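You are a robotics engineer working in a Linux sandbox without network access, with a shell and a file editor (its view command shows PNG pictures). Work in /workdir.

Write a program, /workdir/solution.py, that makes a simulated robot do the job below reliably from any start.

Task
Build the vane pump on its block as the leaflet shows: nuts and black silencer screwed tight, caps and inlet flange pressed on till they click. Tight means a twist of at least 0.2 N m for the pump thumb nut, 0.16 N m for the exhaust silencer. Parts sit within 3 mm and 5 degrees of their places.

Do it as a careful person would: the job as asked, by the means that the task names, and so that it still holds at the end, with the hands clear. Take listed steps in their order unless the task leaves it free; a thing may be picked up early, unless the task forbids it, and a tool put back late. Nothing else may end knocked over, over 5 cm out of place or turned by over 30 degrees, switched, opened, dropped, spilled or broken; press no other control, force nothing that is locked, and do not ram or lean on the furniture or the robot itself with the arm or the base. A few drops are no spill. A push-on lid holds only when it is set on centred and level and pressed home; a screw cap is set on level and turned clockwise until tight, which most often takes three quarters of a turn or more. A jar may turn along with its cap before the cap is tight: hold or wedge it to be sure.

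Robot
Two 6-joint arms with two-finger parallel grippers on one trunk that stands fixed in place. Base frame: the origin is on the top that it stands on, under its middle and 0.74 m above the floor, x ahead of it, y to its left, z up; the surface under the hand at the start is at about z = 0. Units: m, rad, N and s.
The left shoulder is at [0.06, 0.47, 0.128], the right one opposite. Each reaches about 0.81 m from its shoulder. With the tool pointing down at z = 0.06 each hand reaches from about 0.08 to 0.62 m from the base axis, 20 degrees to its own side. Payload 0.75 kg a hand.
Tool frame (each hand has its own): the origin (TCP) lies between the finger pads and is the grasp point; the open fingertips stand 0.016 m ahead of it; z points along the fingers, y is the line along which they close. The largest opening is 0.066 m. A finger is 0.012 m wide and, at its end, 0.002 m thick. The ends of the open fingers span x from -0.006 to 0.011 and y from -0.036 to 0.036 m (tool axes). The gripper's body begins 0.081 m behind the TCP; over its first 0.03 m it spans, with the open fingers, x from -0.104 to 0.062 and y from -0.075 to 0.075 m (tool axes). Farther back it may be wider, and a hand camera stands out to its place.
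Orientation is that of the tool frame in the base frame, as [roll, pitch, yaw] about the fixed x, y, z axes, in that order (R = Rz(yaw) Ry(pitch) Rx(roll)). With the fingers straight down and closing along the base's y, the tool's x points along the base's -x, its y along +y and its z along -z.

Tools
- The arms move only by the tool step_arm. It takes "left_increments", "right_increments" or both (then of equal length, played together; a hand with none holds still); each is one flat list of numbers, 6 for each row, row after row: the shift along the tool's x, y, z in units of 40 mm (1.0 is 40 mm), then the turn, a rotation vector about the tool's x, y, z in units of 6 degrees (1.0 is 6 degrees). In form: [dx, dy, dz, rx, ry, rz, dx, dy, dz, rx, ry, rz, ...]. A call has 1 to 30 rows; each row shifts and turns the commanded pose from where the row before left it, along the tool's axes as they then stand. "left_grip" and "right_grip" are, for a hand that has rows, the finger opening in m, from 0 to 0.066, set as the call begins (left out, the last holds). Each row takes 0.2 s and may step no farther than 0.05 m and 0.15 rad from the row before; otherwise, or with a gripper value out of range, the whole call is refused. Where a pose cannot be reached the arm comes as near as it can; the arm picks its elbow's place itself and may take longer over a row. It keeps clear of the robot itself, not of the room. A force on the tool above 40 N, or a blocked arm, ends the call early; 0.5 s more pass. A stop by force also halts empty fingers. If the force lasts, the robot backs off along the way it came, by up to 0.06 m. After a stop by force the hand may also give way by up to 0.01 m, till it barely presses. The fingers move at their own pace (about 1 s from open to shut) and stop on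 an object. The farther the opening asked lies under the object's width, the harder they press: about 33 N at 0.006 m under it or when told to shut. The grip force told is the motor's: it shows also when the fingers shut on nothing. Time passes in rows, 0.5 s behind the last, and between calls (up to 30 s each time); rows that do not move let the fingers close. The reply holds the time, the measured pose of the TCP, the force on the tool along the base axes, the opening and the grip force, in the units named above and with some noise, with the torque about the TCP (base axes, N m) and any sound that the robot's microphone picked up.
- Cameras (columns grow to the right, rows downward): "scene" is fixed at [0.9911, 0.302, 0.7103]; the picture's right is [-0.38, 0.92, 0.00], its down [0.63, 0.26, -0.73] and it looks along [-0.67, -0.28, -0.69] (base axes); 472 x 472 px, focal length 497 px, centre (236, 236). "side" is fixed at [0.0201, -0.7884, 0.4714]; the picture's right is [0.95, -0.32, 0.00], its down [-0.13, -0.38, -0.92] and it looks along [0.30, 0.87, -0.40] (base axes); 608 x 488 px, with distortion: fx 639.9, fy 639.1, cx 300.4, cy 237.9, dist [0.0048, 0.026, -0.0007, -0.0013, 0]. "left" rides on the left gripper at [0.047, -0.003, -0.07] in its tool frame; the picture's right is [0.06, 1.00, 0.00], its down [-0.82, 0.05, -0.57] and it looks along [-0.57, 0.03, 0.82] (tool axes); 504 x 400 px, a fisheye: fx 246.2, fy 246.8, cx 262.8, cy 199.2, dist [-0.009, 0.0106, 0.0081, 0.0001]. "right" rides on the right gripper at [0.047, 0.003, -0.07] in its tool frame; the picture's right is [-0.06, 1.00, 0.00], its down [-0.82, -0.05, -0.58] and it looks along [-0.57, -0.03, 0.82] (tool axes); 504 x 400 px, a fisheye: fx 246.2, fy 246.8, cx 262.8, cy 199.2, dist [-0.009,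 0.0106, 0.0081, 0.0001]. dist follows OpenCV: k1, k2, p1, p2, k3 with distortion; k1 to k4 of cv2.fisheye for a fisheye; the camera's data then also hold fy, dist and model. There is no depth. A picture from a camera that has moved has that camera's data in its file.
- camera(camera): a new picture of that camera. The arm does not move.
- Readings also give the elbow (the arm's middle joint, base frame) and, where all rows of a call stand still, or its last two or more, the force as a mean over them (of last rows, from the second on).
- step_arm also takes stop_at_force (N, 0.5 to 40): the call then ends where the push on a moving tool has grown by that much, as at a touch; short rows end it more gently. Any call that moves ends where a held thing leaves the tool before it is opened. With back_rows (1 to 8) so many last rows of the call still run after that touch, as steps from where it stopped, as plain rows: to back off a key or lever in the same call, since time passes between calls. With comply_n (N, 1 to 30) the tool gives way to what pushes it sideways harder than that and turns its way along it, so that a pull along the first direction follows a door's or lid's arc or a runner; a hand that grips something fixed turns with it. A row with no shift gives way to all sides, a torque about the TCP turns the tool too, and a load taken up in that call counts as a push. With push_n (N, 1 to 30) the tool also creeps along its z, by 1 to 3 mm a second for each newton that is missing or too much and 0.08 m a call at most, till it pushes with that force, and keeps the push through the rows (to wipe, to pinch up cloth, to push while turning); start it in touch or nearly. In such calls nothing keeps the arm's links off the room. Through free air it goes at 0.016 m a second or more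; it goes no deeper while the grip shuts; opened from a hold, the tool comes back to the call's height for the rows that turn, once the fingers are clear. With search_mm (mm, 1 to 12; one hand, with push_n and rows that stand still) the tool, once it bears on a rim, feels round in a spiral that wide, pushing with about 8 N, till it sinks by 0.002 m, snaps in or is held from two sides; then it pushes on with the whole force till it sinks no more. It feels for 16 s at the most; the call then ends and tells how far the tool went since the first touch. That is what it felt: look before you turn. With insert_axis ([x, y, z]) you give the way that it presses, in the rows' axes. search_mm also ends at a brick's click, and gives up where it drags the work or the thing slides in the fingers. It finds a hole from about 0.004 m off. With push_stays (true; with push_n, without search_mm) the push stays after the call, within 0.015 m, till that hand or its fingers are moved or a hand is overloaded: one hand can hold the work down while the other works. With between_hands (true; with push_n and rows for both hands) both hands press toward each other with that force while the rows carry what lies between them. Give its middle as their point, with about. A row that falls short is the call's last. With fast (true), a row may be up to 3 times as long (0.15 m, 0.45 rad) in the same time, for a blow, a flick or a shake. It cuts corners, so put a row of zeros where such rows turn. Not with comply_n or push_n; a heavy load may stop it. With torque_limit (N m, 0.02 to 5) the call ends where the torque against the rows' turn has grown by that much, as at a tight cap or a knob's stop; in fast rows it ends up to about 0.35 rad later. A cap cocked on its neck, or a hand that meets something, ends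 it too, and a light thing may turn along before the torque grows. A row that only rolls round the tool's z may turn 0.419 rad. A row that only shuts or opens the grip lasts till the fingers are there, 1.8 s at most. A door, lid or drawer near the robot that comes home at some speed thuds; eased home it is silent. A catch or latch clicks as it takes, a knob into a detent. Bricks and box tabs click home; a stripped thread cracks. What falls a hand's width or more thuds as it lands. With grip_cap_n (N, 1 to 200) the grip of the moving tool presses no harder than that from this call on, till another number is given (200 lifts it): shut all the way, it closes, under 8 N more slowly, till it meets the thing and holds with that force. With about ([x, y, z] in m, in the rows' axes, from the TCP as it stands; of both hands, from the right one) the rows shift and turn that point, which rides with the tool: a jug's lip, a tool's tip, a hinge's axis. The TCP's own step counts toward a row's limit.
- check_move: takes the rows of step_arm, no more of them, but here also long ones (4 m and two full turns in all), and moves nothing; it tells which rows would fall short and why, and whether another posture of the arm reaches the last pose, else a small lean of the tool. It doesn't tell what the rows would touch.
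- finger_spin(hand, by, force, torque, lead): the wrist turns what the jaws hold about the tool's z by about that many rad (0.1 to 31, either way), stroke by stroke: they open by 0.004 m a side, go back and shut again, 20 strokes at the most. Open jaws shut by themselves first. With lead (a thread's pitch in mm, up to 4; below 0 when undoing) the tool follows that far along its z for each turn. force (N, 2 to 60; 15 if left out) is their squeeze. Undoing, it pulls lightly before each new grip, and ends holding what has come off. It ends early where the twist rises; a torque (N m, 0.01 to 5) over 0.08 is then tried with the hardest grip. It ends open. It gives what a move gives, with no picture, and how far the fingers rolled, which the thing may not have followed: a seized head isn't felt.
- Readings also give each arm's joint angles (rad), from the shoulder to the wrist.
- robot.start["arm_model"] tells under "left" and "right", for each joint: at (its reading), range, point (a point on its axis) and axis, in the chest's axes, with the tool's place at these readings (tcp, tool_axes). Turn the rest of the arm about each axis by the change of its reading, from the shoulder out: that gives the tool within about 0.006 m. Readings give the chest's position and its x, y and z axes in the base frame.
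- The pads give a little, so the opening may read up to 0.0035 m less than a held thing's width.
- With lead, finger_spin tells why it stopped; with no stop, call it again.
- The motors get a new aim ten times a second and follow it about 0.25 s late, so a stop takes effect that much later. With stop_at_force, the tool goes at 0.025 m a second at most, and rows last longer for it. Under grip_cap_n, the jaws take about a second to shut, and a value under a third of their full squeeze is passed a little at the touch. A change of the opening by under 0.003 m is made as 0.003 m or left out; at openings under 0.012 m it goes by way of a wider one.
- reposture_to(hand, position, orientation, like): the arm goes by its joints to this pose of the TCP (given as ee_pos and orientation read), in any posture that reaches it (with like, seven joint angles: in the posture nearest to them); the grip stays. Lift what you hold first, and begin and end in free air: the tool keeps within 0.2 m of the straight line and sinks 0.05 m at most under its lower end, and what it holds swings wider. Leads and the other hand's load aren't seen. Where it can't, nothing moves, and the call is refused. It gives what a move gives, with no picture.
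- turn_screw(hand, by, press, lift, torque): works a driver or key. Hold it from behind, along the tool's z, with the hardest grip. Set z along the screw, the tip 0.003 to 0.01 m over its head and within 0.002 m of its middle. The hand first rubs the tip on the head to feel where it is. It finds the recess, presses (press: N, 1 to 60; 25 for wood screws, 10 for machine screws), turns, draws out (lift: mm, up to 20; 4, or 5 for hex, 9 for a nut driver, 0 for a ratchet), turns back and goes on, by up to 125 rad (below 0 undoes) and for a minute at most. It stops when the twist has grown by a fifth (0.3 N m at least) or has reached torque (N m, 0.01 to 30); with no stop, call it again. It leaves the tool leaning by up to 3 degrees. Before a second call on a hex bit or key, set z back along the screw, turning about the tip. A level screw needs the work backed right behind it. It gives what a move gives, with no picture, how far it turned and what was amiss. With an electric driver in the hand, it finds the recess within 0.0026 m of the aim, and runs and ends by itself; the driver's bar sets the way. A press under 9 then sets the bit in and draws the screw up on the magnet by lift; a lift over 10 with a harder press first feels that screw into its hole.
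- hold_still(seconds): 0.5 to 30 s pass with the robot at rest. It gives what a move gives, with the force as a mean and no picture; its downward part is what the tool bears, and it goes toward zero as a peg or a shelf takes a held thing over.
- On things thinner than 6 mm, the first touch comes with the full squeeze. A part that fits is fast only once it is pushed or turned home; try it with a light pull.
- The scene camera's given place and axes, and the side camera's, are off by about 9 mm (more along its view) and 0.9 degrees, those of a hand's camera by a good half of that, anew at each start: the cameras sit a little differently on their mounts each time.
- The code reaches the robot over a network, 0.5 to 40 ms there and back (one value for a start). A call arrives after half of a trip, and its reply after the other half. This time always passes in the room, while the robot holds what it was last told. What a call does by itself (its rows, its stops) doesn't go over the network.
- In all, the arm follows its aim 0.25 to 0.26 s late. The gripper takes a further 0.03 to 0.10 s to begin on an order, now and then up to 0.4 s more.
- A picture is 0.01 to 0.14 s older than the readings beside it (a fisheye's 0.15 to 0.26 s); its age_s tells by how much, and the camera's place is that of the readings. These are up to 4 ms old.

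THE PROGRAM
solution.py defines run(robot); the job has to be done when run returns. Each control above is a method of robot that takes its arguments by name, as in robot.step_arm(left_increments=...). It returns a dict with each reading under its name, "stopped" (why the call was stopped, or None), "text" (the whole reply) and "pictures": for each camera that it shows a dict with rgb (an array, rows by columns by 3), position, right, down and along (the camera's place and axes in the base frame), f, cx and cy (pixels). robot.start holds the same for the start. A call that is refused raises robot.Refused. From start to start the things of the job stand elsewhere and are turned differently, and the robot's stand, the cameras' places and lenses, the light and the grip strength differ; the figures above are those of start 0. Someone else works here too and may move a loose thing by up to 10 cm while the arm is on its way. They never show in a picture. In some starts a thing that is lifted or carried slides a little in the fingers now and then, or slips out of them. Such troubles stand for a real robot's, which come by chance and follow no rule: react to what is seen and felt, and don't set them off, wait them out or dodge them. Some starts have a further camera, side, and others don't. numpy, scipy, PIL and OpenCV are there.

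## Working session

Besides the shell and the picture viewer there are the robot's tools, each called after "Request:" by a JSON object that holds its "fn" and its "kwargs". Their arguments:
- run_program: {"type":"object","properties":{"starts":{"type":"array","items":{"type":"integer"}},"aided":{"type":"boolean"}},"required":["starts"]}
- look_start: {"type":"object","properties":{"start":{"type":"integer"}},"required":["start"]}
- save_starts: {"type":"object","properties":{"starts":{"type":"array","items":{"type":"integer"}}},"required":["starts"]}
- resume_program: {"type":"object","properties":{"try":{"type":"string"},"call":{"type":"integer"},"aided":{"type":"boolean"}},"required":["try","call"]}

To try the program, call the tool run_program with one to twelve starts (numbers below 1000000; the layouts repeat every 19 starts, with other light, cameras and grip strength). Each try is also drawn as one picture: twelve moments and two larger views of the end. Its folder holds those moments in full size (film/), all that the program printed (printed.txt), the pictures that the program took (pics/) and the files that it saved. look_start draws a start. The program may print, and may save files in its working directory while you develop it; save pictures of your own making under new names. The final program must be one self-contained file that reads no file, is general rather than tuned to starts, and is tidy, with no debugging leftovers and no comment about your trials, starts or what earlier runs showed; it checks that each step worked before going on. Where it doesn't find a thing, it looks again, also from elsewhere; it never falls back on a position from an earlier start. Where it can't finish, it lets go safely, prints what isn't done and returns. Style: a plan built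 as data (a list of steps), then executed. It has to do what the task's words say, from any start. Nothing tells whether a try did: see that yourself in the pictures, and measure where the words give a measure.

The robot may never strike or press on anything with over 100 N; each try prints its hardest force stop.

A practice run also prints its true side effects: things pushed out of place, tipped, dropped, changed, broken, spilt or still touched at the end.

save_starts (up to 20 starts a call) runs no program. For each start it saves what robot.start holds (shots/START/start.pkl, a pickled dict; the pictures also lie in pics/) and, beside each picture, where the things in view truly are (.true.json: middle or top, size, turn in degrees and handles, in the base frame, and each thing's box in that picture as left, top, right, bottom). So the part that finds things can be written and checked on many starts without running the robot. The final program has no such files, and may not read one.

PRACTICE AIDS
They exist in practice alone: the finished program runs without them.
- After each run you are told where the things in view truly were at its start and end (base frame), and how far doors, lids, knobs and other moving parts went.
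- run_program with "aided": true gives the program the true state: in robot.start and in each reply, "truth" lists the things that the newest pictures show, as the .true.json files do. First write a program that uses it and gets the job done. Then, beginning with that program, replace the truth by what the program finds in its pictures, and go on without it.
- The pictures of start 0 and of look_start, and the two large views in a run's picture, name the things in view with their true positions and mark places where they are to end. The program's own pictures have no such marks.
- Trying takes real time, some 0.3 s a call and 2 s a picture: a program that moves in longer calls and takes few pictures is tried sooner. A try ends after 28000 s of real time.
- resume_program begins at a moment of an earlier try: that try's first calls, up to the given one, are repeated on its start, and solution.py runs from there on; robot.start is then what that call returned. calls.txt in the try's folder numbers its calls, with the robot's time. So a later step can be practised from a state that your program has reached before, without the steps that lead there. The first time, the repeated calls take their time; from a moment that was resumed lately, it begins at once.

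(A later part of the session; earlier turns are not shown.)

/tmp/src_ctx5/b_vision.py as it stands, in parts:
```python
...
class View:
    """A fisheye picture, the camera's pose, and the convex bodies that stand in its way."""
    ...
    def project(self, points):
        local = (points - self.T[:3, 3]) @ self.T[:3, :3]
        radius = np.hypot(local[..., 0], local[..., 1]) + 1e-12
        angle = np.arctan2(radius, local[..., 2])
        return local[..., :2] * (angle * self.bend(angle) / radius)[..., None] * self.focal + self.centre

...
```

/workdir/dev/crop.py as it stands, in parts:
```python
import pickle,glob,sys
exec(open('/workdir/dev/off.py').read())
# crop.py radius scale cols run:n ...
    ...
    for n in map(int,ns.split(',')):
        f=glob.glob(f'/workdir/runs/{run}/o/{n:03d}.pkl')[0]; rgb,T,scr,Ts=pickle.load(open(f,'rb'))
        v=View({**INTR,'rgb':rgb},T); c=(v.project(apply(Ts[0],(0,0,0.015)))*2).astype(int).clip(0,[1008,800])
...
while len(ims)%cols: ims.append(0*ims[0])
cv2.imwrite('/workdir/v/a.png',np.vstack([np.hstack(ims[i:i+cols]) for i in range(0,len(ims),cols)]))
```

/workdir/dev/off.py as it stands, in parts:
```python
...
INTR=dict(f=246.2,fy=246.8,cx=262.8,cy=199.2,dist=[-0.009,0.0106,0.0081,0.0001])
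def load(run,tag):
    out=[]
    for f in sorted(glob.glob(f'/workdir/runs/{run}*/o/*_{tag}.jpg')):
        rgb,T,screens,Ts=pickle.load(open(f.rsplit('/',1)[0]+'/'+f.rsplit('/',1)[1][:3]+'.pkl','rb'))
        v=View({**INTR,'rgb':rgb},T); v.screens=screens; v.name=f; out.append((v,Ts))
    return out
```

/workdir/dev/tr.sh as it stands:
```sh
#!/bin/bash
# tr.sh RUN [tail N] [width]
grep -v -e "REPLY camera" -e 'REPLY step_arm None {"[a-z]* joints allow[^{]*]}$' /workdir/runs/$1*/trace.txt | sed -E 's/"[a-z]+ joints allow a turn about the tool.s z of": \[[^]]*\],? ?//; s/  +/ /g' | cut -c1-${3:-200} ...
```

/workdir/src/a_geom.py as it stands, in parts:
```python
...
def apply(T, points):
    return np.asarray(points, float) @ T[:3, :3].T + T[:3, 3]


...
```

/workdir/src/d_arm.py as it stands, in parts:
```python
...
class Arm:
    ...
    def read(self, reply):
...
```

```bash
cd /workdir && cat src/i_fit.py src/j_fasten.py
```

```text
# ---------------------------------------------------------------- handling the parts

NUDGES = [(0, 0), (0, 0), *[(r * MM * np.cos(a), r * MM * np.sin(a))
                            for r, count in ((1.2, 6), (2.2, 8)) for a in np.arange(count) * 2 * np.pi * 5 / count]]
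IN_HAND = [(0.0005, 0.008, 1, (3, 2, 2)), (0.003, 0.008, 4, (14, 8, 4, 2, 2)), (0.003, 0.08, 8, (14, 8, 4, 2, 2))]


def squared(kind, T):
    """A part's pose in the tool's frame, once the closing pads have centred it and lined it up."""
    grip = apply(T, (0, 0, kind.grip))
    across = T[1, :3] * [1, 1, 0] if len(kind.sides) > 2 or not kind.period else np.round(T[1, :3])
    turn = pose(grip * [1, 0, 1], turn_between(T[:3, :3] @ unit(across), (0, 1, 0)))
    return turn @ shift(*-grip) @ T


def encloses(part, thing, prism):
    """Whether a round part sits over this slim prism of a thing."""
    middle = apply(thing.T, (*prism.outline[:, :2].mean(0), 0))
    return not part.kind.period and np.ptp(prism.outline[:, 1]) < 0.015 and norm((middle - part.T[:3, 3])[:2]) < 0.004


class Handler(Explorer):
    """Picks parts up, keeps an eye on them in the hand and sets them down."""

    def settle(self, arm, T, within, tries=3, about=np.eye(4)):
        """Move to T while the tool's point `about` is too far off. Tells how far off it stays."""
        for left in range(tries, -1, -1):
            miss = (arm.tool() @ about - T @ about)[:3, 3]
            if norm(miss * [1, 1, 0.5]) < within or not left:
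                trace('settle',tries-left,miss*1000) #DEV
                return miss
            self.move(arm, T)

    def take(self, part, leg):
        """Look at a part twice on the way down to it, grip it and lift it."""
        arm, kind, planned = leg.arm, part.kind, part.T
        G = inv(planned) @ leg.take.tool
        clear = apply(planned, kind.solid.points)[:, 2].max() - apply(leg.take.tool, PAD[:3, 3])[2] + 0.018
        self.travel(arm, in_reach(arm, raised(leg.take.tool, clear + 0.04)), leg.take.gap)
        for along in (0.004, 0.002):
            view = self.look(arm)
            if not self.refit(view, part, along):
                self.bench.loose.remove(part)
                self.seek(kind, planned[:3, 3], [view])
                raise Moved(f"the {kind.name} has been moved")
            change = twist(inv(planned) @ part.T)
            if norm(change[:3]) > 0.008 or norm(change[3:]) > 8 * DEG:
                raise Moved(f"the {kind.name} has been moved")
            if along > 0.003:
                self.move(arm, in_reach(arm, raised(part.T @ G, clear)))
        self.move(arm, raised(part.T @ G, 0.008), 0.008)
        if self.settle(arm, part.T @ G, 0.001)[2] > 0.005:
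            raise Trouble(f"the fingers met something beside the {kind.name}")
        self.bench.loose.remove(part)
        arm.held = Thing(kind, inv(arm.tool()) @ part.T)
        arm.grip(0)
        arm.check_grip()
        self.move(arm, in_reach(arm, raised(arm.tool(), 0.03)), 0.006)
        self.see_held(arm, self.look(arm), first=True)

    def see_held(self, arm, view, first=False):
        """Fit the held part anew; it may have slid between the pads or swung about them."""
        arm.check_grip()
        tool, kind = arm.tool(), arm.held.kind
        guess = squared(kind, arm.held.T)
        seen = self.bench.screened(view, kind, tool @ guess)
        to_own = adjoint(inv(guess) @ PAD)
        fit = Fit(tool @ guess, support=-np.inf)
        for slide, swing, tries, reaches in IN_HAND[first:]:
            doubt = to_own @ np.diag(np.array([slide, 0.0004, slide, 0.008, swing, 0.012]) ** 2) @ to_own.T
            further = best_fit(seen, kind.shape, tool @ guess, doubt, tries, reaches)
            if further.support > 1.08 * fit.support + 1.0:
                fit = further
        trace('held',round(arm.gap*1000,1),round(fit.support,1),round(fit.score,2),round(fit.share,2),twist(inv(PAD)@inv(tool)@fit.T@inv(arm.held.T)@PAD)*SC,note('held',seen,[(kind.shape,fit.T)])) #DEV
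        arm.held.T = inv(tool) @ fit.T if fit.score > 0.35 else guess

    def let_go(self, arm, gap, keep=0):
        """Stop pushing, open the fingers and lift them clear. Gives the part as it was left."""
        arm.relax(keep)
        part, arm.held = Thing(arm.held.kind, arm.part()), None
        arm.grip(gap)
        self.withdraw(arm)
        return part

    def withdraw(self, arm):
        self.move(arm, raised(arm.tool(), 0.012), 0.004)
        self.move(arm, in_reach(arm, raised(arm.tool(), 0.035)))

    def set_down(self, arm, T, gap):
        """Stand the held part on the table at T."""
        self.travel(arm, in_reach(arm, raised(T, 0.02) @ inv(arm.held.T)))
        self.see_held(arm, self.look(arm))
        self.move(arm, raised(T, 0.006) @ inv(arm.held.T))
        self.move(arm, raised(T, -0.003) @ inv(arm.held.T), 0.003, relax=False)
        part = self.let_go(arm, gap)
        part.T = shift(*(part.T - T)[:2, 3]) @ T
        self.bench.loose.append(part)

    def shelve(self, arm):
        """Stand the held part on a free spot of the table."""
        kind = arm.held.kind
        self.rise(arm)
        spots = [T @ turn_z(yaw) if T[2, 2] > 0.9 else T
                 for T in self.router.stops(Thing(kind, arm.part())) for yaw in np.arange(4) * np.pi / 2]
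        tools = [T @ inv(arm.held.T) for T in spots]
        grasps = [self.router.grasp(arm, kind, tool, None) for tool in tools]
        costs = [strain(arm, grasp.tool) + grasp.cost for grasp in grasps]
        if not min(costs, default=np.inf) < np.inf:
            raise Trouble(f"there is no room to set the {kind.name} down")
        self.set_down(arm, spots[np.argmin(costs)], grasps[np.argmin(costs)].gap)

    def plan_leg(self, kind, target, steepest):
        """The part to move next, its leg, and whether that leg ends at the target."""
        for _ in range(20):
            parts = [part for part in self.bench.loose if part.kind is kind] or [self.seek(kind)]
            part = min(parts, key=lambda part: norm(part.T[:3, 3] - target[:3, 3]))
            legs = self.router.route(part, target, steepest)
            part, leg = (part, legs[0]) if legs else self.router.aside(part)
            if leg is None:
                break
            trace('route',part.kind.name,[f"{l.arm.side} {slant(l.take.tool)/DEG:.0f}/{slant(l.give.tool)/DEG:.0f} ({l.take.cost:.1f},{l.give.cost:.1f}) {l.target[:2,3]}" for l in legs or [leg]]) #DEV
            self.make_way(leg.arm)
            refused = [(leg.arm, grasp.tool, np.inf) for grasp in (leg.take, leg.give)
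                       if not leg.arm.allows(self.way(leg.arm, grasp.tool))]
            if not refused:
                return part, leg, leg.target is target
            self.router.barred += refused
        raise Trouble(f"no hand can get at the {kind.name}")

    def bring(self, kind, target, steepest):
        """Get a part into the hand that will take it to the target. Gives the leg and the part's end pose."""
        for _ in range(9):
            part, leg, last = self.plan_leg(kind, target, steepest)
            end = leg.give.tool @ inv(leg.take.tool) @ part.T
            try:
                self.take(part, leg)
            except Moved:
                trace('MOVED') #DEV
                continue
            if last:
                return leg, end
            self.set_down(leg.arm, end, leg.give.gap)
        raise Trouble(f"the {kind.name} couldn't be brought")


class Fitter(Handler):
    """Builds the parts in. Places are reckoned from the block, as the working hand's camera sees it."""

    def see_block(self, arm, view):
        block = self.bench.block
        seen = self.bench.screened(view, block.kind, block.T, block)
        if arm.held:
            seen.screens = seen.screens + bodies(arm.held.kind.shape, arm.part())
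        fit = best_fit(seen, block.kind.shape, block.T, self.calibration.doubt(arm, arm.q), 2, (9, 5, 3, 2, 2))
        trace('block',round(fit.score,2),round(fit.support),twist(inv(block.T@shift(0.03,0,0.1))@fit.T@shift(0.03,0,0.1))*SC,note('block',seen,[(block.kind.shape,fit.T)])) #DEV
        return fit.T if fit.score > 0.3 else block.T

    def sight(self, arm):
        view = self.look(arm)
        self.see_held(arm, view)
        return self.see_block(arm, view)

    def place(self, step):
        """The step's place in the block's frame."""
        host = next((thing for thing in self.bench.built if thing.kind is step.host), self.bench.block)
        return inv(self.bench.block.T) @ host.T @ step.place

    def fetch(self, step):
        """Get the step's part in hand. Gives the leg, and the part's pose at release in the block's frame."""
        leg, end = self.bring(step.kind, self.bench.block.T @ raised(self.place(step), step.drop), step.steepest)
        return leg, inv(self.bench.block.T) @ end

    def lower(self, arm, T):
        """Lower the held part along the upright to a little below T, or till it is held up."""
        goal = z = arm.part()[2, 3]
        while goal > T[2, 3] - 0.006 and z - goal < 0.006:
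            goal = max(goal - 0.009, T[2, 3] - 0.006)
            if not arm.follow(arm.line(at_height(T, goal) @ inv(arm.held.T), 0.003), relax=False):
                break
            z = arm.part()[2, 3]
            trace('lower',round(goal*1000),(arm.part()-at_height(T,goal))[:3,3]*1000,arm.force) #DEV

    def insert(self, arm, place, entry):
        """Lower the held part to its place, lifting it a little and shifting it when it catches."""
        self.travel(arm, in_reach(arm, self.bench.block.T @ at_height(place, entry + 0.016) @ inv(arm.held.T)))
        block, hover = self.sight(arm), entry + 0.005
        self.settle(arm, block @ at_height(place, hover) @ inv(arm.held.T), 0.001, 2, arm.held.T)
        for nudge in NUDGES:
            aim = self.sight(arm) @ shift(*nudge)
            self.settle(arm, aim @ at_height(place, hover) @ inv(arm.held.T), 0.0008, 2, arm.held.T)
            self.lower(arm, aim @ place)
            block = self.sight(arm)
            now = inv(block) @ arm.part()
            trace('INSERTED',twist(inv(place)@now)*SC) #DEV
            if now[2, 3] - place[2, 3] < 0.0025:
                return block
            hover = now[2, 3] + 0.005
            self.move(arm, block @ at_height(place, hover) @ inv(arm.held.T), 0.003)
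        raise Trouble(f"the {arm.held.kind.name} won't go in")

    def block_view(self, arm):
        """A new view, its camera placed by what it shows of the block; and the block as the arm finds it."""
        view = self.look(arm)
        block = self.see_block(arm, view)
        back = self.bench.block.T @ inv(block)
        view.T, view.screens = back @ view.T, [moved(screen, back) for screen in view.screens]
        return view, block

    def locate(self, view, part, along, sunk=False):
        """Fit a part on the block anew. Of one that is sunk into others, only the top shows."""
        level = part.T[2, 3] + (part.kind.height + 0.004 if sunk else 0.004)
        view, shape = copy.copy(view), part.kind.top if sunk else part.kind.shape
        for thing in (thing for thing in self.bench.built + [self.bench.block] if thing is not part):
            view.screens = view.screens + bodies([prism for prism in thing.kind.shape if thing.T[2, 3] + prism.z1 > level
                                                  and not encloses(part, thing, prism)], thing.T)
        to_own = adjoint(shift(z=part.kind.height / 2))
        doubt = np.r_[along, along, 0.002, 8 * along, 8 * along, 0.04 if part.kind.period else 0.001]
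        fit = best_fit(view, shape, part.T, to_own @ np.diag(doubt ** 2) @ to_own.T, 3, (8, 4, 2, 2))
        fit.seen,fit.shape=view,shape #DEV
        return fit

    def inspect(self, arm, step):
        """The step's part, if the camera finds it in its place or caught above it."""
        seat = self.bench.block.T @ self.place(step)
        others = (T for T in (looking_at(arm, apply(seat, (0, 0, step.kind.height)), lean(yaw, 15), 0.17)
                              for yaw in -arm.chain.sign * np.array([0, 60, -60, -120]))
                  if strain(arm, T) < 1.5 and self.router.room(arm, T, FULL_GAP) > 0.015)
        for T in (None, *islice(others, 2)):
            if T is not None:
                self.travel(arm, T, FULL_GAP)
            view, _ = self.block_view(arm)
            fits = [self.locate(view, Thing(step.kind, at_height(seat, z)), 0.001, step.host is not None)
                    for z in np.arange(seat[2, 3], step.entry + 0.004, 0.005)]
            fit = max(fits, key=lambda fit: fit.support * fit.score * (1.3 if fit is fits[0] else 1))
            trace('inspect',step.kind.name,round(fit.score,2),round(fit.share,2),round(fit.support),twist(inv(seat)@fit.T)*SC,np.round([f.support*f.score for f in fits],1),tint_fits(fit.seen,step.kind,fit.T),note('sits',fit.seen,[(fit.shape,fit.T)])) #DEV
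            if fit.score > 0.4 and fit.share > 0.2:
                self.follow_rotor(view, seat)
                return Thing(step.kind, fit.T)

    def follow_rotor(self, view, seat):
        """A rotor has play on its shaft: see how the one on this level stands now."""
        for rotor in self.bench.built:
            if rotor.kind in (TALL_ROTOR, SHORT_ROTOR) and abs(rotor.T[2, 3] - seat[2, 3]) < 0.005:
                fit = self.locate(view, rotor, 0.0005, True)
                trace('rotor',round(fit.score,2),twist(inv(self.bench.block.T)@fit.T)*SC) #DEV
                if fit.score > 0.4:
                    rotor.T = at_height(fit.T, rotor.T[2, 3])

    def on_place(self, step, height=0.003):
        """The loose part that lies on the step's place, or up to this much above it."""
        seat = self.bench.block.T @ self.place(step)
        for part in self.bench.loose:
            miss = twist(inv(seat) @ part.T)
            if (part.kind is step.kind and norm(miss[:2]) < 0.003 and miss[2] < height
                    and norm([*miss[3:5], wrap(miss[5], part.kind.period) if part.kind.period else 0]) < 5 * DEG):
                return part

    def accept(self, step):
        """Count the step's part as built in, if it lies in its place."""
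        part = self.on_place(step)
        if part is None:
            raise Trouble(f"the {step.kind.name} isn't in its place")
        self.bench.loose.remove(part)
        part.T = at_height(part.T, self.place(step)[2, 3])
        self.bench.build_in(part)

    def release(self, leg, step, keep=0):
        """Let go of the part on its place, and see where it stays."""
        self.let_go(leg.arm, leg.give.gap, keep)
        part = self.inspect(leg.arm, step)
        if part:
            self.bench.loose.append(part)

    def stack(self, step):
        """Lower the part over the shaft and the studs, or into its slot."""
        if not self.on_place(step):
            leg, place = self.fetch(step)
            self.insert(leg.arm, place, step.entry)
            self.release(leg, step)
        self.accept(step)


class Builder(Fitter):
    """Screws and presses parts on, and carries out the steps of the plan."""
    NOTCH = 7.5 * DEG

    def arc(self, arm, kind, tool, axis, but=None):
        """The ends of the turn about the axis, a quarter at most, that the hand has room and reach for."""
        def possible(notches):
            T = swung(tool, axis, notches * self.NOTCH)
            return (strain(arm, T) < 2 and arm.joints(T)[2] > min(arm.joints(tool)[2] - 0.1, 0.8)
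                    and self.router.room(arm, T, openings(kind)[0], but) > 0.003)

        free = set(filter(possible, range(-20, 21)))
        spans = [(first, len(list(takewhile(free.__contains__, range(first - 1, first - 13, -1))))) for first in free]
        first, span = max(spans, key=lambda pair: pair[1] - 0.2 * abs(pair[0] - pair[1] / 2), default=(0, 0))
        return first * self.NOTCH, (first - span) * self.NOTCH

    def swing(self, arm, tool, axis, to, **options):
        """Turn the hand about the axis to this angle, the faster the less the wrist has to go round."""
        turn = np.clip(0.0045 / (0.0033 + HAND * np.sin(slant(tool))), 0.07, 0.25)
        now = yaw_of(arm.tool() @ inv(tool))
        angles = np.linspace(now, to, int(abs(to - now) / (0.9 * turn)) + 2)[1:]
        arm.follow([arm.joints(swung(tool, axis, angle)) for angle in angles], turn=turn, **options)

    def start_thread(self, step):
        """Set the part on its thread and turn it till it stays down under a light pull."""
        leg, place = self.fetch(step)
        arm = leg.arm
        end = self.bench.block.T @ place
        first, last = self.arc(arm, step.kind, end @ inv(arm.held.T), end[:3, 3])
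        trace('arc',first/DEG,last/DEG) #DEV
        for _ in range(4):
            end = self.insert(arm, swung(place, place[:3, 3], first), step.entry) @ place
            self.swing(arm, raised(end, -0.005) @ inv(arm.held.T), end[:3, 3], last, relax=False)
            arm.follow(arm.line(raised(arm.tool(), 0.008), 0.003), relax=False)
            height = (inv(self.sight(arm)) @ arm.part())[2, 3]
            trace('pulled',round((height-step.entry)*1000,1),arm.force) #DEV
            if height < step.entry + 0.0025:
                return self.release(leg, step)
        raise Trouble(f"the {step.kind.name} doesn't catch on its thread")

    def stroke(self, arm, step, tool, axis, first, last):
        """Grip the part and turn it from the first angle to the last. Gives the torque it resists with."""
        self.swing(arm, tool, axis, first)
        self.settle(arm, swung(tool, axis, first), 0.002, 2)
        arm.grip(0, grip_cap_n=step.squeeze)
        trace('shut',arm.gap,arm.squeeze,(arm.tool()-swung(tool,axis,first))[:3,3]*1000) #DEV
        torque = 0
        if arm.gap > step.kind.width - 0.004:
            self.swing(arm, raised(tool, -0.003), axis, last, relax=False)
            torque = -arm.torque if arm.gap > step.kind.width - 0.004 else 0
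            trace('turned',round(-arm.torque,3),arm.force,arm.gap,(arm.tool()-swung(tool,axis,last))[:3,3]*1000) #DEV
            arm.relax()
        arm.grip(openings(step.kind)[0], grip_cap_n=200)
        return torque

    def tighten(self, step, part):
        """Turn the part, stroke by stroke, till it is down and has twice resisted with the step's torque."""
        place = self.place(step)
        seat = self.bench.block.T @ place
        options = [(arm, grasp, *self.arc(arm, step.kind, grasp.tool, seat[:3, 3], part))
                   for (arm, _), grasp in self.router.options(step.kind, seat, part, step.steepest).items()]
        if not options:
            raise Trouble(f"no hand can turn the {step.kind.name}")
        arm, grasp, first, last = min(options, key=lambda way: way[1].cost + 1 / (0.01 + way[2] - way[3]))
        trace('tighten',arm.side,round(slant(grasp.tool)/DEG),first/DEG,last/DEG) #DEV
        self.travel(arm, in_reach(arm, raised(swung(grasp.tool, seat[:3, 3], first), 0.035)), openings(step.kind)[0])
        heights, firm = [], 0
        while firm < 2 and (len(heights) < 4 or heights[-1] < heights[-4] - 0.0005):
            view, block = self.block_view(arm)
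            fit = self.locate(view, part, 0.0003)
            trace('height',round(fit.score,2),round(fit.share,2),twist(inv(seat)@fit.T)*SC,note('height',fit.seen,[(fit.shape,fit.T)])) #DEV
            part.T = fit.T if fit.score > 0.4 else part.T
            heights.append(part.T[2, 3] - seat[2, 3])
            end = raised(block @ place, heights[-1])
            tool = end @ inv(seat) @ grasp.tool
            if len(heights) == 1:
                self.move(arm, swung(tool, end[:3, 3], first), 0.006)
            for short in range(4):
                if firm < 2:
                    stop = last + short * self.NOTCH * (heights[-1] < 0.002) * (first - last > 0.7)
                    firm += self.stroke(arm, step, tool, end[:3, 3], first, stop) > step.torque + 0.07
        self.withdraw(arm)
        part.T = (self.inspect(arm, step) or part).T
        return firm == 2

    def screw(self, step):
        """Start the part on its thread, run it down and tighten it."""
        if not self.on_place(step, step.drop + 0.003):
            self.start_thread(step)
        part = self.on_place(step, step.drop + 0.003)
        if not part or not self.tighten(step, part):
            raise Trouble(f"the {step.kind.name} doesn't get tight")
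        self.accept(step)

    def press(self, step):
        """Set the part on and push, a little harder each time, till it clicks."""
        leg, place = self.fetch(step)
        arm, arm.sounds = leg.arm, ""
        end = self.insert(arm, place, step.entry) @ raised(place, -step.drop)
        for depth in (0.005, 0.009, 0.013, 0.017):
            arm.follow(arm.line(raised(end, -depth) @ inv(arm.held.T), 0.003), relax=False)
            trace('pressed',depth,arm.sounds,arm.force,(arm.part()-end)[:3,3]*1000) #DEV
            if arm.clicked():
                break
        self.release(leg, step, keep=1)
        if not arm.clicked():
            raise Trouble(f"the {step.kind.name} didn't click")
        self.accept(step)

    def recover(self, step):
        """After trouble: have both hands empty and in free air, and know where the part is."""
        for arm in self.arms:
            if arm.held and arm.grips():
                self.shelve(arm)
            elif arm.held:
                kind, near, arm.held = arm.held.kind, arm.part()[:3, 3], None
                arm.grip(openings(kind)[1])
                self.rise(arm)
                over = kind is step.kind and norm((near - (self.bench.block.T @ self.place(step))[:3, 3])[:2]) < 0.03
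                part = self.inspect(arm, step) if over else None
                if part:
                    self.bench.loose.append(part)
                else:
                    self.seek(kind, near)
            self.rise(arm)

    def carry_out(self, step, attempts=6):
        for attempt in range(attempts):
            try:
                if attempt:
                    self.recover(step)
                return step.action(self, step)
            except (Trouble, self.robot.Refused) as trouble:
                print(f"{step}: {trouble}")
                trace('TROUBLE',trouble) #DEV
        raise Trouble(f"{step} failed {attempts} times")

    def finish(self):
        """Leave nothing in the hands, and take them clear of the work."""
        for arm in self.arms:
            with suppress(Trouble, self.robot.Refused):
                if arm.held and arm.grips():
                    self.shelve(arm)
            with suppress(Trouble, self.robot.Refused):
                self.park(arm)
```

```bash
cd /workdir && ls -t v | head -40; ls runs | tail -20; nproc; free -g; cat dev/off.py; ls runs/033_start5 runs/033_start5/film
```

```text
a.png
b.png
020_start0
020_start11
021_start11
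022_start0
023_start0
023_start11
024_start0
024_start11
025_start11
026_start0
027_start0
028_start0
029_start0
030_start0
031_start0
032_start0
033_start1
033_start2
033_start3
033_start5
2
               total        used        free      shared  buff/cache   available
Mem:               3           0           3           0           0           3
Swap:              0           0           0
import glob
for f in sorted(glob.glob('/workdir/src/[a-y]_*.py'))+['/workdir/dev/tools.py']: exec(open(f).read())
SC=np.array([1000,1000,1000,57.3,57.3,57.3])
INTR=dict(f=246.2,fy=246.8,cx=262.8,cy=199.2,dist=[-0.009,0.0106,0.0081,0.0001])
def load(run,tag):
    out=[]
    for f in sorted(glob.glob(f'/workdir/runs/{run}*/o/*_{tag}.jpg')):
        rgb,T,screens,Ts=pickle.load(open(f.rsplit('/',1)[0]+'/'+f.rsplit('/',1)[1][:3]+'.pkl','rb'))
        v=View({**INTR,'rgb':rgb},T); v.screens=screens; v.name=f; out.append((v,Ts))
    return out
runs/033_start5:
calls.txt
ck
film
film.png
o
pics
printed.txt
replies.txt
solution.py
trace.txt

runs/033_start5/film:
00_0s.png
01_60s.png
02_120s.png
03_227s.png
04_316s.png
05_503s.png
06_695s.png
07_1014s.png
08_1185s.png
09_1460s.png
10_1709s.png
11_2041s.png
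```

View /workdir/runs/033_start5/film.png

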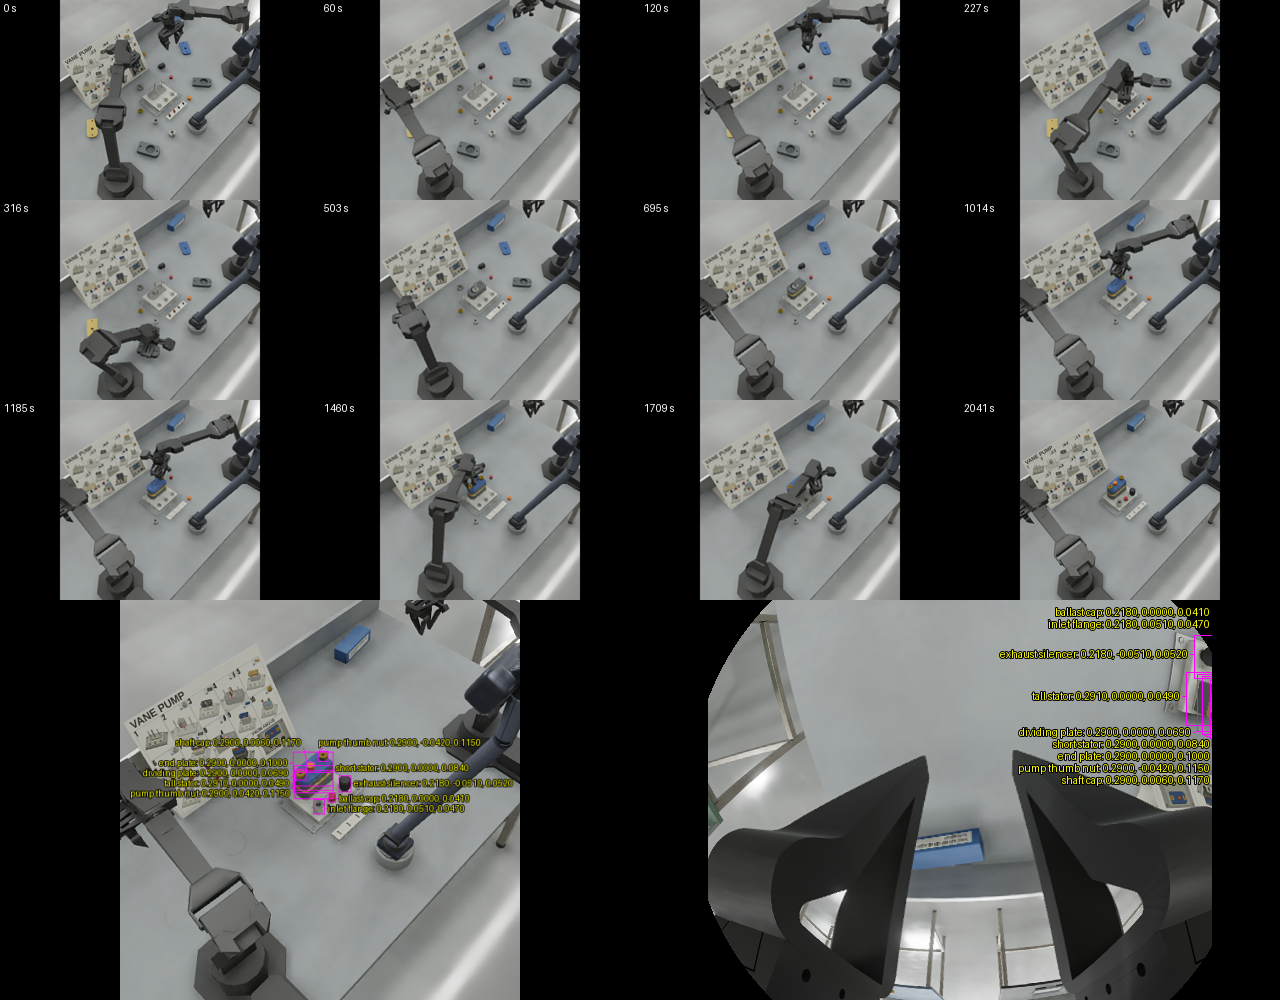

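```bash
cd /workdir && dev/tr.sh 033_start5 1000 170 | grep -v -e "^\[[0-9]*\] shut" -e settle -e lower -e CHECK | head -150
```

```text
[47] calibrated 17 [260.17 2.6 0. 0. 0. -0.06] [([-0.28, -0.51, 0.13, 0.81, -0.08, 0.2 ]), ([-0.93, -0.3 , 0.05, 3.51, -0.04, -1.4 ])]
[70] calibrated 26 [261.03 1.3 0. 0. 0. -0.13] [([-0.19, -0.57, 0.13, 0.82, -0.38, 0.21]), ([-1.1 , -0.45, 0.16, 3.49, -0.09, -1.53])]
[70] found [('tall stator', (0.76)), ('short stator', (0.67)), ('dividing plate', (0.77)), ('end plate', (0.78)), ('tall rotor', (0.75)), ('short rotor', (0.71)), ('exhau
[70] ===== 0 stack the tall rotor 184.0
[70] route tall rotor ['left 4/4 (0.1,0.2) [0.29 0.01]']
[76] refit tall rotor 0.83 0.99 [-1.37 0.24 -0.37 -0.04 0.07 0.38] 1
[78] refit tall rotor 0.76 0.99 [-0.73 0.39 -0.22 -0.12 0.05 -0.01] 2
[85] held 36.0 45.4 0.78 0.94 [-0.04 0.2 -0.06 0.13 0.02 0.11] 3
[89] held 36.0 45.2 0.78 0.94 [-0.14 0. 0.13 -0.05 0.02 0.06] 4
[89] block 0.75 120 [ 0.11 -0.19 -1.57 0.03 0.15 0.05] 5
[92] held 36.0 46.4 0.8 0.94 [ 0.06 -0.06 -0.05 0.11 0.07 0.03] 6
[92] block 0.74 111 [ 0.31 -0.01 -0.19 -0.04 0.18 0.01] 7
[106] held 36.0 27.0 0.79 0.55 [ 0.06 -0.05 -0.18 -0.12 0.11 0.2 ] 8
[106] block 0.62 102 [ 0.77 0.11 0.22 -0.02 0.11 0.06] 9
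[106] INSERTED [-0.12 -0.65 0.09 -0.33 0.09 -0.15]
[111] block 0.65 142 [ 0.56 0.05 -0.01 -0.05 0.17 0.03] 10
[111] inspect tall rotor 0.74 0.71 29 [ 0.11 -0.69 0.6 0.06 -0.03 -0.34] [21.7 21. 19.5 6.9 4.3 2.5 1.7 1.7 1.4 1.4 1.9 1.9 2.2 2.6 1.2 1.3 1.9 1.5] True 11
[111] ===== 1 stack the tall stator 292.8
[111] route tall stator ['left 4/4 (0.0,0.2) [0.29 0. ]']
[117] refit tall stator 0.69 1.0 [-1.18 -0.53 -0.88 0.1 -0.01 -0.1 ] 12
[119] refit tall stator 0.77 1.0 [-0.12 0.34 -0.08 0.07 -0.01 -0.05] 13
[125] held 55.6 61.1 0.75 1.0 [ 0.28 0.52 -0.15 -0.13 -0.2 -0.09] 14
[129] held 55.6 65.4 0.81 1.0 [-0.1 0.09 0.11 0.03 -0.08 0.33] 15
[129] block 0.97 27 [ 0.69 0.32 -0.14 0.06 -0.11 0.03] 16
[132] held 55.6 66.6 0.82 1.0 [-0. -0.01 0. -0. -0.02 -0.06] 17
[132] block 0.9 35 [ 1.45 -1.23 0.72 -0.35 -0.05 0.13] 18
[145] held 55.6 41.4 0.74 0.68 [-0.04 -0.08 -0.17 -0.18 -0.16 -0.24] 19
[145] block 0.64 74 [0.77 0.01 0.49 0.01 0.07 0.17] 20
[145] INSERTED [ 0.25 -0.74 -0.25 0.14 0.32 -0.13]
[150] block 0.56 132 [ 0.58 -0.15 0.28 -0.06 0.06 0.04] 21
[150] inspect tall stator 0.89 0.75 54 [ 0.16 -0.15 -0.24 0.17 -0.02 -0.05] [48.2 48. 47.1 31.4 11.4 10.4 9.2 8.9 5.2 2.6 3.1 2.4 2.8 2.2 3.1 2.3 1.4 3.1] True 22
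[150] rotor 0.91 [29.13 5.29 35.01 0.06 -0.03 -0.14]
[150] ===== 2 stack the brown vane 368.5
[150] route brown vane ['left 8/7 (0.1,0.7) [0.3 0.01]']
[156] refit brown vane 0.78 0.7 [ 0.62 -0.13 -0.26 -0.01 0.01 -0.39] 23
[158] refit brown vane 0.77 0.7 [ 0.57 -0.45 0.26 0.12 0.04 0.18] 24
[163] held 2.8 5.0 0.82 0.36 [-0.29 0.05 -0.03 0.03 0.05 0.08] 25
[165] held 2.8 1.8 0.98 0.09 [ 0.04 -0.1 0.02 0.14 -0.01 0.03] 26
[165] block 0.75 141 [ 0.62 -0.03 0.32 -0.01 0.17 -0.01] 27
[168] held 2.8 0.0 0.0 0.0 [-0. 0.04 -0. -0. 0. 0.01] 28
[168] block 0.74 133 [ 0.42 0.28 -0.15 0.12 0.15 0.08] 29
[175] held 2.8 0.0 0.0 0.0 [-0. -0. 0. -0. 0. 0.] 30
[175] block 0.74 112 [0.55 0.15 0.53 0.03 0.1 0.03] 31
[175] INSERTED [-0.03 0.13 -3.26 -0.07 0.14 0.03]
[180] block 0.71 154 [ 0.53 -0.11 -0.41 -0.03 0.12 -0.06] 32
[180] inspect brown vane 0.98 0.12 1 [ 0.18 0.01 5.21 0. 0.01 -0. ] [0. 1. 0.7 0.3 0.2 0.1 0.3] True 33
[182] block 0.59 121 [ 0.47 0.39 0.65 0.06 0.05 -0.01] 34
[182] inspect brown vane 0.0 0.0 0 [0. 0. 0. 0. 0. 0.] [0. 0. 0. 0. 0. 0. 0.] False 35
[185] block 0.66 162 [ 0.69 -0.17 0.43 0.15 -0.03 0.06] 36
[185] inspect brown vane 0.81 0.82 6 [-0.5 -0.37 0.09 0.02 -0.02 -0.08] [4.5 3.6 3.1 1.4 1.5 0.2 0. ] False 37
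[185] rotor 0.82 [28.8 5.69 33.44 0.01 -0.08 0.43]
[185] ===== 3 stack the brown vane 427.5
[185] route brown vane ['left 8/8 (0.1,0.7) [0.28 0.01]']
[190] refit brown vane 0.74 0.7 [ 0.77 0.24 0.26 0.02 0. -0.24] 38
[192] refit brown vane 0.83 0.7 [ 0.36 -0.58 -0.22 0.12 0.04 0.22] 39
[197] held 2.8 5.2 0.85 0.36 [-0.02 -0.18 -0.17 -0.13 0.07 0.08] 40
[201] held 2.8 1.0 0.96 0.04 [ 0.01 -0.05 0. 0.1 -0. 0.03] 41
[201] block 0.65 125 [ 0.49 -0.29 0.83 -0.01 -0.1 0.03] 42
[203] held 2.8 0.0 0.0 0.0 [-0. 0. 0. 0. -0. 0.] 43
[203] block 0.64 121 [ 0.69 -0.45 0.23 -0.07 -0.17 0.01] 44
[206] held 2.8 0.0 0.0 0.0 [-0. -0. 0. 0. 0. 0.] 45
[206] block 0.64 120 [ 1.11 0.08 0.27 -0.07 -0.1 0.1 ] 46
[206] INSERTED [-0.68 2.28 16.46 1.13 0.51 -0.04]
[208] held 2.8 0.0 0.0 0.0 [-0. -0. 0. 0. 0. 0.] 47
[208] block 0.62 116 [ 0.74 0.18 0.32 0.16 -0.17 0.03] 48
[215] held 2.8 0.0 0.0 0.0 [ 0. -0. 0. 0. -0. 0.] 49
[215] block 0.62 116 [ 0.85 -0.17 0.38 0. -0.15 0.1 ] 50
[215] INSERTED [-0.04 -0.08 -2.83 -0.17 0.08 0.11]
[220] block 0.69 148 [ 0.97 -0.05 0.24 0.11 -0.11 -0.08] 51
[220] inspect brown vane 0.8 0.35 2 [-0.47 -0.23 0.6 0.01 -0.02 0.1 ] [1.9 2.1 1.4 1.4 1.8 1.4 0.1] True 52
[220] rotor 0.95 [28.84 5.77 35.01 0.01 -0.07 0.44]
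[220] ===== 4 stack the dividing plate 484.9
[220] route dividing plate ['left 0/0 (0.2,1.0) [0.29 0. ]']
[225] refit dividing plate 0.91 1.0 [-0.31 -0.88 -0.86 -0.15 -0.01 -0.21] 53
[227] refit dividing plate 0.91 1.0 [-0.12 -0.51 0.12 -0.16 -0.04 -0.01] 54
[232] held 55.3 50.0 0.86 0.89 [ 0.11 0.02 -0.25 -0.06 0.14 0.05] 55
[235] held 55.3 47.6 0.82 0.89 [ 0.23 -0.03 -0.24 0.09 0.27 -0.09] 56
[235] block 0.8 78 [ 0.59 0.32 0.09 0.02 -0.02 0.05] 57
[237] held 55.3 50.1 0.86 0.89 [ 0.03 -0.03 -0.09 0.02 0.11 -0. ] 58
[237] block 0.82 82 [ 0.6 0.91 0.26 0.13 -0.01 0.07] 59
[246] held 55.3 33.5 0.8 0.63 [-0.17 0.03 0.19 -0.02 0.39 0.3 ] 60
[246] block 0.73 86 [ 0.88 0.05 0.28 -0.03 -0.01 -0.04] 61
[246] INSERTED [-0.22 0.44 0.22 -0.08 -0.26 -0.07]
[251] block 0.45 103 [ 0.92 1.03 4.53 -0.54 -0.93 0.16] 62
[251] inspect dividing plate 0.81 0.75 40 [-0.87 -0.36 -3.92 0.54 0.07 -0.11] [32.4 32.1 31. 4.6 4.1 3.4 1.6 1.1 1. 1. 1. 1.4] True 63
[251] ===== 5 stack the short rotor 533.6
[251] route short rotor ['left 0/0 (0.1,0.3) [0.29 0.01]']
[255] refit short rotor 0.81 1.0 [ 0.27 -0.39 1.5 0.02 0.02 0.16] 64
[257] refit short rotor 0.79 1.0 [-0.1 0.08 -1.51 0.03 -0.04 0.09] 65
[262] held 36.0 34.0 0.67 0.88 [-0.13 -0.86 -0.13 0.09 -0.02 -0.34] 66
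[264] held 36.0 36.9 0.72 0.88 [-0.03 0.04 0.02 0. 0.04 -0.19] 67
[264] block 0.7 119 [1.29 0.65 0.69 0.04 0.02 0.04] 68
[267] held 36.0 36.9 0.72 0.88 [-0.04 0.03 0.03 0. 0.06 -0.05] 69
[267] block 0.7 110 [ 1.02 0.48 0.45 0.05 0.07 -0.07] 70
[275] held 36.0 18.8 0.75 0.43 [ 0.16 0.01 -0.26 -0.11 -0.05 -0.11] 71
[275] block 0.65 105 [ 0.87 -0. 0.28 -0.01 -0.19 0.06] 72
[275] INSERTED [ 0.32 0.11 0.25 -0.1 -0.11 0.07]
[280] block 0.61 125 [ 0.92 0.47 0.86 -0. -0.07 -0.04] 73
[280] inspect short rotor 0.87 0.69 32 [-0.14 -0.2 -0.35 -0.06 -0.08 -0.06] [27.6 25.7 15.5 7.8 4.2 3.1 2.5 2.2 2.2 1.9] False 74
[280] ===== 6 stack the short stator 578.3
[280] route short stator ['right 0/0 (0.1,0.2) [0.29 0. ]']
[286] refit short stator 0.72 1.0 [-1.54 -1.23 0.26 0.59 0.01 -0.62] 75
[288] refit short stator 0.77 1.0 [ 0.44 0.79 -0.45 0.33 -0.07 0.39] 76
[293] held 55.6 55.6 0.74 0.92 [ 0.02 -0.63 -0.14 -0.03 0.41 -0.09] 77
[296] held 55.6 59.9 0.8 0.92 [ 0.07 0.13 0.15 -0.14 -0.12 0.25] 78
[296] block 0.87 45 [ 0.48 -0.22 0.22 -0.04 -0.02 0.01] 79
[298] held 55.6 58.3 0.78 0.92 [-0.01 -0.01 0.02 -0.01 -0.04 0. ] 80
[298] block 0.85 50 [ 0.24 -0.1 0.18 0.02 0.06 0.05] 81
[306] held 55.6 44.4 0.81 0.68 [-0.04 0.03 -0.07 0.1 -0.15 -0.04] 82
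[306] block 0.76 75 [ 0.16 -0.1 0.52 0.21 -0.16 0.01] 83
[306] INSERTED [ 0.32 0.51 -0.38 0.39 -0.07 -0.07]
[311] block 0.51 106 [ 0. -0.65 0.33 0.06 -0.16 -0.08] 84
[311] inspect short stator 0.86 0.79 55 [ 0.38 0.82 -0.43 0.39 0.07 -0.05] [46.9 46.2 45.3 44.3 6.3 3.2 4.7 2.8 1.9 1.7] True 85
[311] rotor 0.88 [29.54 5.98 75.6 -0.07 -0.06 -0.05]
[311] ===== 7 stack the black vane 639.8
[311] route black vane ['left 0/0 (0.3,0.7) [0.31 0.01]']
[317] refit black vane 0.68 0.64 [ 1.36 -0.05 -0.14 0.03 0.02 0.28] 86
[319] refit black vane 0.75 0.64 [ 0.51 -0.18 0.5 0.06 0. 0.06] 87
[326] held 2.8 4.7 0.95 0.28 [ 0.19 0.45 0.49 -0.34 0.01 0.02] 88
[328] held 2.8 3.2 0.67 0.27 [-0.07 0.2 -0.03 0. -0.02 0.07] 89
[328] block 0.68 108 [ 0.23 -0.04 0.19 0.07 0.24 -0.08] 90
[331] held 2.8 0.8 0.94 0.04 [-0.03 -0.24 -0. 0.01 0. -0.07] 91
[331] block 0.65 99 [ 0.44 -0.21 -1.74 0.05 0.17 -0.06] 92
[335] held 2.8 0.0 0.0 0.0 [-0. 0.08 0. 0. 0. 0.03] 93
[335] block 0.62 83 [ 0.75 -0.56 0.39 0.24 -0.34 0.2 ] 94
[335] INSERTED [-0.46 0.81 -1.6 -0.4 0.35 -0.26]
[340] block 0.69 120 [ 0.16 -0.04 0.44 0.04 0.14 -0.13] 95
[340] inspect black vane 0.67 0.59 3 [-0.41 0.72 -0.44 -0.02 -0.01 0.43] [2.2 2.1 1.5 2.2 2. ] True 96
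[340] rotor 0.95 [29.04 6.32 74.84 -0.08 -0.09 -0.11]
[340] ===== 8 stack the black vane 689.0
[340] route black vane ['right 0/0 (0.3,0.8) [0.28 0.01]']
[346] refit black vane 0.64 0.64 [ 0.24 0.18 -0.08 -0.03 0.02 -0.1 ] 97
[348] refit black vane 0.69 0.64 [ 0.55 -1.03 0.65 -0.04 0. 0.04] 98
[353] held 2.8 3.4 0.87 0.21 [-0.53 0.15 0.43 -0.16 -0. 0.09] 99
[357] held 2.8 1.8 0.62 0.16 [-0.02 0.03 0. -0.04 -0. -0.01] 100
[357] block 0.59 109 [ 0.04 -0.28 0.26 0.16 -0.07 -0.02] 101
[360] held 2.8 0.0 0.0 0.0 [-0. -0.09 -0. 0.03 0. -0.03] 102
[360] block 0.54 87 [ 0.04 -1.51 0.26 -0.13 -0.02 0.06] 103
[366] held 2.8 0.0 0.0 0.0 [-0. 0. -0. 0. -0. -0.] 104
[366] block 0.51 70 [ 0.27 -0.44 0.62 -0.02 -0.31 0.33] 105
[366] INSERTED [ 0.48 1.01 -2.9 -0.26 -0.19 -0.15]
[371] block 0.63 135 [ 0.08 -0.95 0.17 0.49 -0.26 -0.12] 106
[371] inspect black vane 0.62 0.62 3 [-0.54 -0.26 0.85 0.01 -0.01 0.64] [1.9 2.3 2. 2.1 1.8] True 107
[371] rotor 0.91 [29.36 6.6 75.37 -0.08 -0.07 0.99]
[371] ===== 9 stack the end plate 746.9
[371] route end plate ['right 0/0 (0.2,0.7) [0.29 0. ]']
[375] refit end plate 0.78 1.0 [-0.45 0.87 0.73 0.09 -0.01 -0.2 ] 108
[377] refit end plate 0.82 1.0 [ 0.37 -0.5 0.28 -0.18 -0.04 0.06] 109
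[384] held 55.3 51.4 0.9 0.87 [-0.02 -0.61 0.17 0.13 0.04 0.03] 110
[387] held 55.3 49.4 0.85 0.89 [ 0.06 0.05 0.09 -0.12 -0.06 -0.13] 111
```

```bash
cd /workdir && cat > dev/crop2.py <<'E'
import pickle,glob,sys
exec(open('/workdir/dev/off.py').read())
# raw crops: crop2.py radius scale cols z run:n ...
r,s,cols,z=int(sys.argv[1]),float(sys.argv[2]),int(sys.argv[3]),float(sys.argv[4]); ims=[]
for a in sys.argv[5:]:
    run,ns=a.split(':')
    for n in map(int,ns.split(',')):
        f=glob.glob(f'/workdir/runs/{run}/o/{n:03d}.pkl')[0]; rgb,T,scr,Ts=pickle.load(open(f,'rb'))
        v=View({**INTR,'rgb':rgb},T); c=(v.project(apply(Ts[0],(0,0,z)))).astype(int).clip(0,[504,400])
        j=glob.glob(f[:-4]+'_*.jpg')[0]; im=cv2.copyMakeBorder(rgb[:,:,::-1],r,r,r,r,0)[c[1]:c[1]+2*r,c[0]:c[0]+2*r]
        im=cv2.resize(im,None,fx=s,fy=s,interpolation=cv2.INTER_CUBIC); cv2.putText(im,run[-2:]+' '+j.split('/')[-1][:-4],(3,14),0,0.5,(0,255,255)); ims.append(im)
while len(ims)%cols: ims.append(0*ims[0])
cv2.imwrite('/workdir/v/a.png',np.vstack([np.hstack(ims[i:i+cols]) for i in range(0,len(ims),cols)]))
E
python3 dev/crop2.py 50 3.2 4 0.025 033_start5:22,37,52,85,96,107 033_start1:33,35 033_start2:37,41; grep inspect runs/033_start[123]/trace.txt | cut -c1-190
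```

```text
runs/033_start1/trace.txt:[105] inspect tall rotor 0.76 0.69 30 [-0.   -0.17  0.54  0.02 -0.1  -0.44] [22.7 21.9 19.   5.1  4.2  2.   2.2  2.3  1.4  1.4  1.7  1.7  1.9  1.6  1.6  2.6  3.7  3
runs/033_start1/trace.txt:[144] inspect tall stator 0.86 0.76 53 [ 0.06 -0.48 -0.24  0.24  0.01  0.13] [45.5 45.2 44.4 26.6  9.4  9.1  5.8  3.5  3.3  3.9  2.9  3.2  2.   2.   1.7  4.7  4.2  
runs/033_start1/trace.txt:[174] inspect brown vane 0.96 0.38 3 [ 0.21  0.43  5.24 -0.02  0.01  0.17] [2.  2.8 2.5 1.8 1.5 1.2 0.2] True 33
runs/033_start2/trace.txt:[108] inspect tall rotor 0.78 0.68 30 [ 0.16 -0.56  0.19  0.04 -0.07 -0.83] [23.7 22.4 17.6  5.5  3.7  4.1  3.6  3.6  2.4  2.9  3.   2.7  3.1  2.8  3.5  3.7  4.6  3
runs/033_start2/trace.txt:[166] inspect tall stator 0.88 0.75 53 [-0.35 -0.56 -0.23  0.05 -0.08  0.36] [46.9 46.7 45.8 20.  19.5  6.3  4.5  4.8  4.5  2.3  2.4  3.8  2.7  2.5  3.   3.3  2.8  
runs/033_start2/trace.txt:[195] inspect brown vane 0.91 0.12 1 [-0.31  0.02 19.48 -0.   -0.01  0.  ] [0.  0.  0.  0.6 0.8 0.  0. ] False 37
runs/033_start2/trace.txt:[198] inspect brown vane 0.0 0.0 0 [0. 0. 0. 0. 0. 0.] [0. 0. 0. 0. 0. 0. 0.] False 39
runs/033_start2/trace.txt:[201] inspect brown vane 0.66 1.0 5 [ 0.5   0.52 -0.55 -0.04  0.03  0.03] [3.5 2.1 2.2 1.5 1.1 0.1 0.2] False 41
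runs/033_start2/trace.txt:[239] inspect brown vane 0.75 0.29 2 [ 1.02  0.76  8.79 -0.04  0.05 -0.35] [0.6 1.  1.7 0.8 1.  0.8 0.2] True 56
runs/033_start3/trace.txt:[107] inspect tall rotor 0.63 0.67 23 [ 0.33  0.36 -0.02 -0.1  -0.08 -0.57] [14.6 12.9  9.5  5.4  3.   1.5  2.   1.4  1.1  1.6  2.6  3.2  2.7  3.6  2.5  2.1  1.9  2
runs/033_start3/trace.txt:[146] inspect tall stator 0.85 0.79 54 [-0.07 -0.28  0.14  0.2  -0.07  0.01] [45.8 45.2 44.2 19.2 18.1  9.5  9.7  4.2  4.8  2.1  2.2  1.9  3.2  2.3  2.6  1.8  3.1  
runs/033_start3/trace.txt:[181] inspect brown vane 0.73 0.12 1 [-0.11 -0.01  9.84 -0.   -0.01  0.  ] [0.  0.  0.5 0.1 0.3 0.2 0. ] False 37
runs/033_start3/trace.txt:[184] inspect brown vane 0.0 0.0 0 [0. 0. 0. 0. 0. 0.] [0. 0. 0. 0. 0. 0. 0.] False 39
runs/033_start3/trace.txt:[186] inspect brown vane 0.72 0.85 5 [-0.08  0.5   0.99 -0.03 -0.02  0.64] [3.6 3.3 2.4 2.1 1.5 1.5 0.4] False 41
runs/033_start3/trace.txt:[217] inspect brown vane 0.53 0.47 2 [-0.1  -0.12 20.17  0.   -0.01 -0.02] [0.7 1.  0.3 0.2 1.1 0.7 0.2] False 52Traceback (most recent call last):
  File "/workdir/dev/crop2.py", line 8, in <module>
    f=glob.glob(f'/workdir/runs/{run}/o/{n:03d}.pkl')[0]; rgb,T,scr,Ts=pickle.load(open(f,'rb'))
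      ~~~~~~~~~~~~~~~~~~~~~~~~~~~~~~~~~~~~~~~~~~~~~~~^^^
IndexError: list index out of range
```

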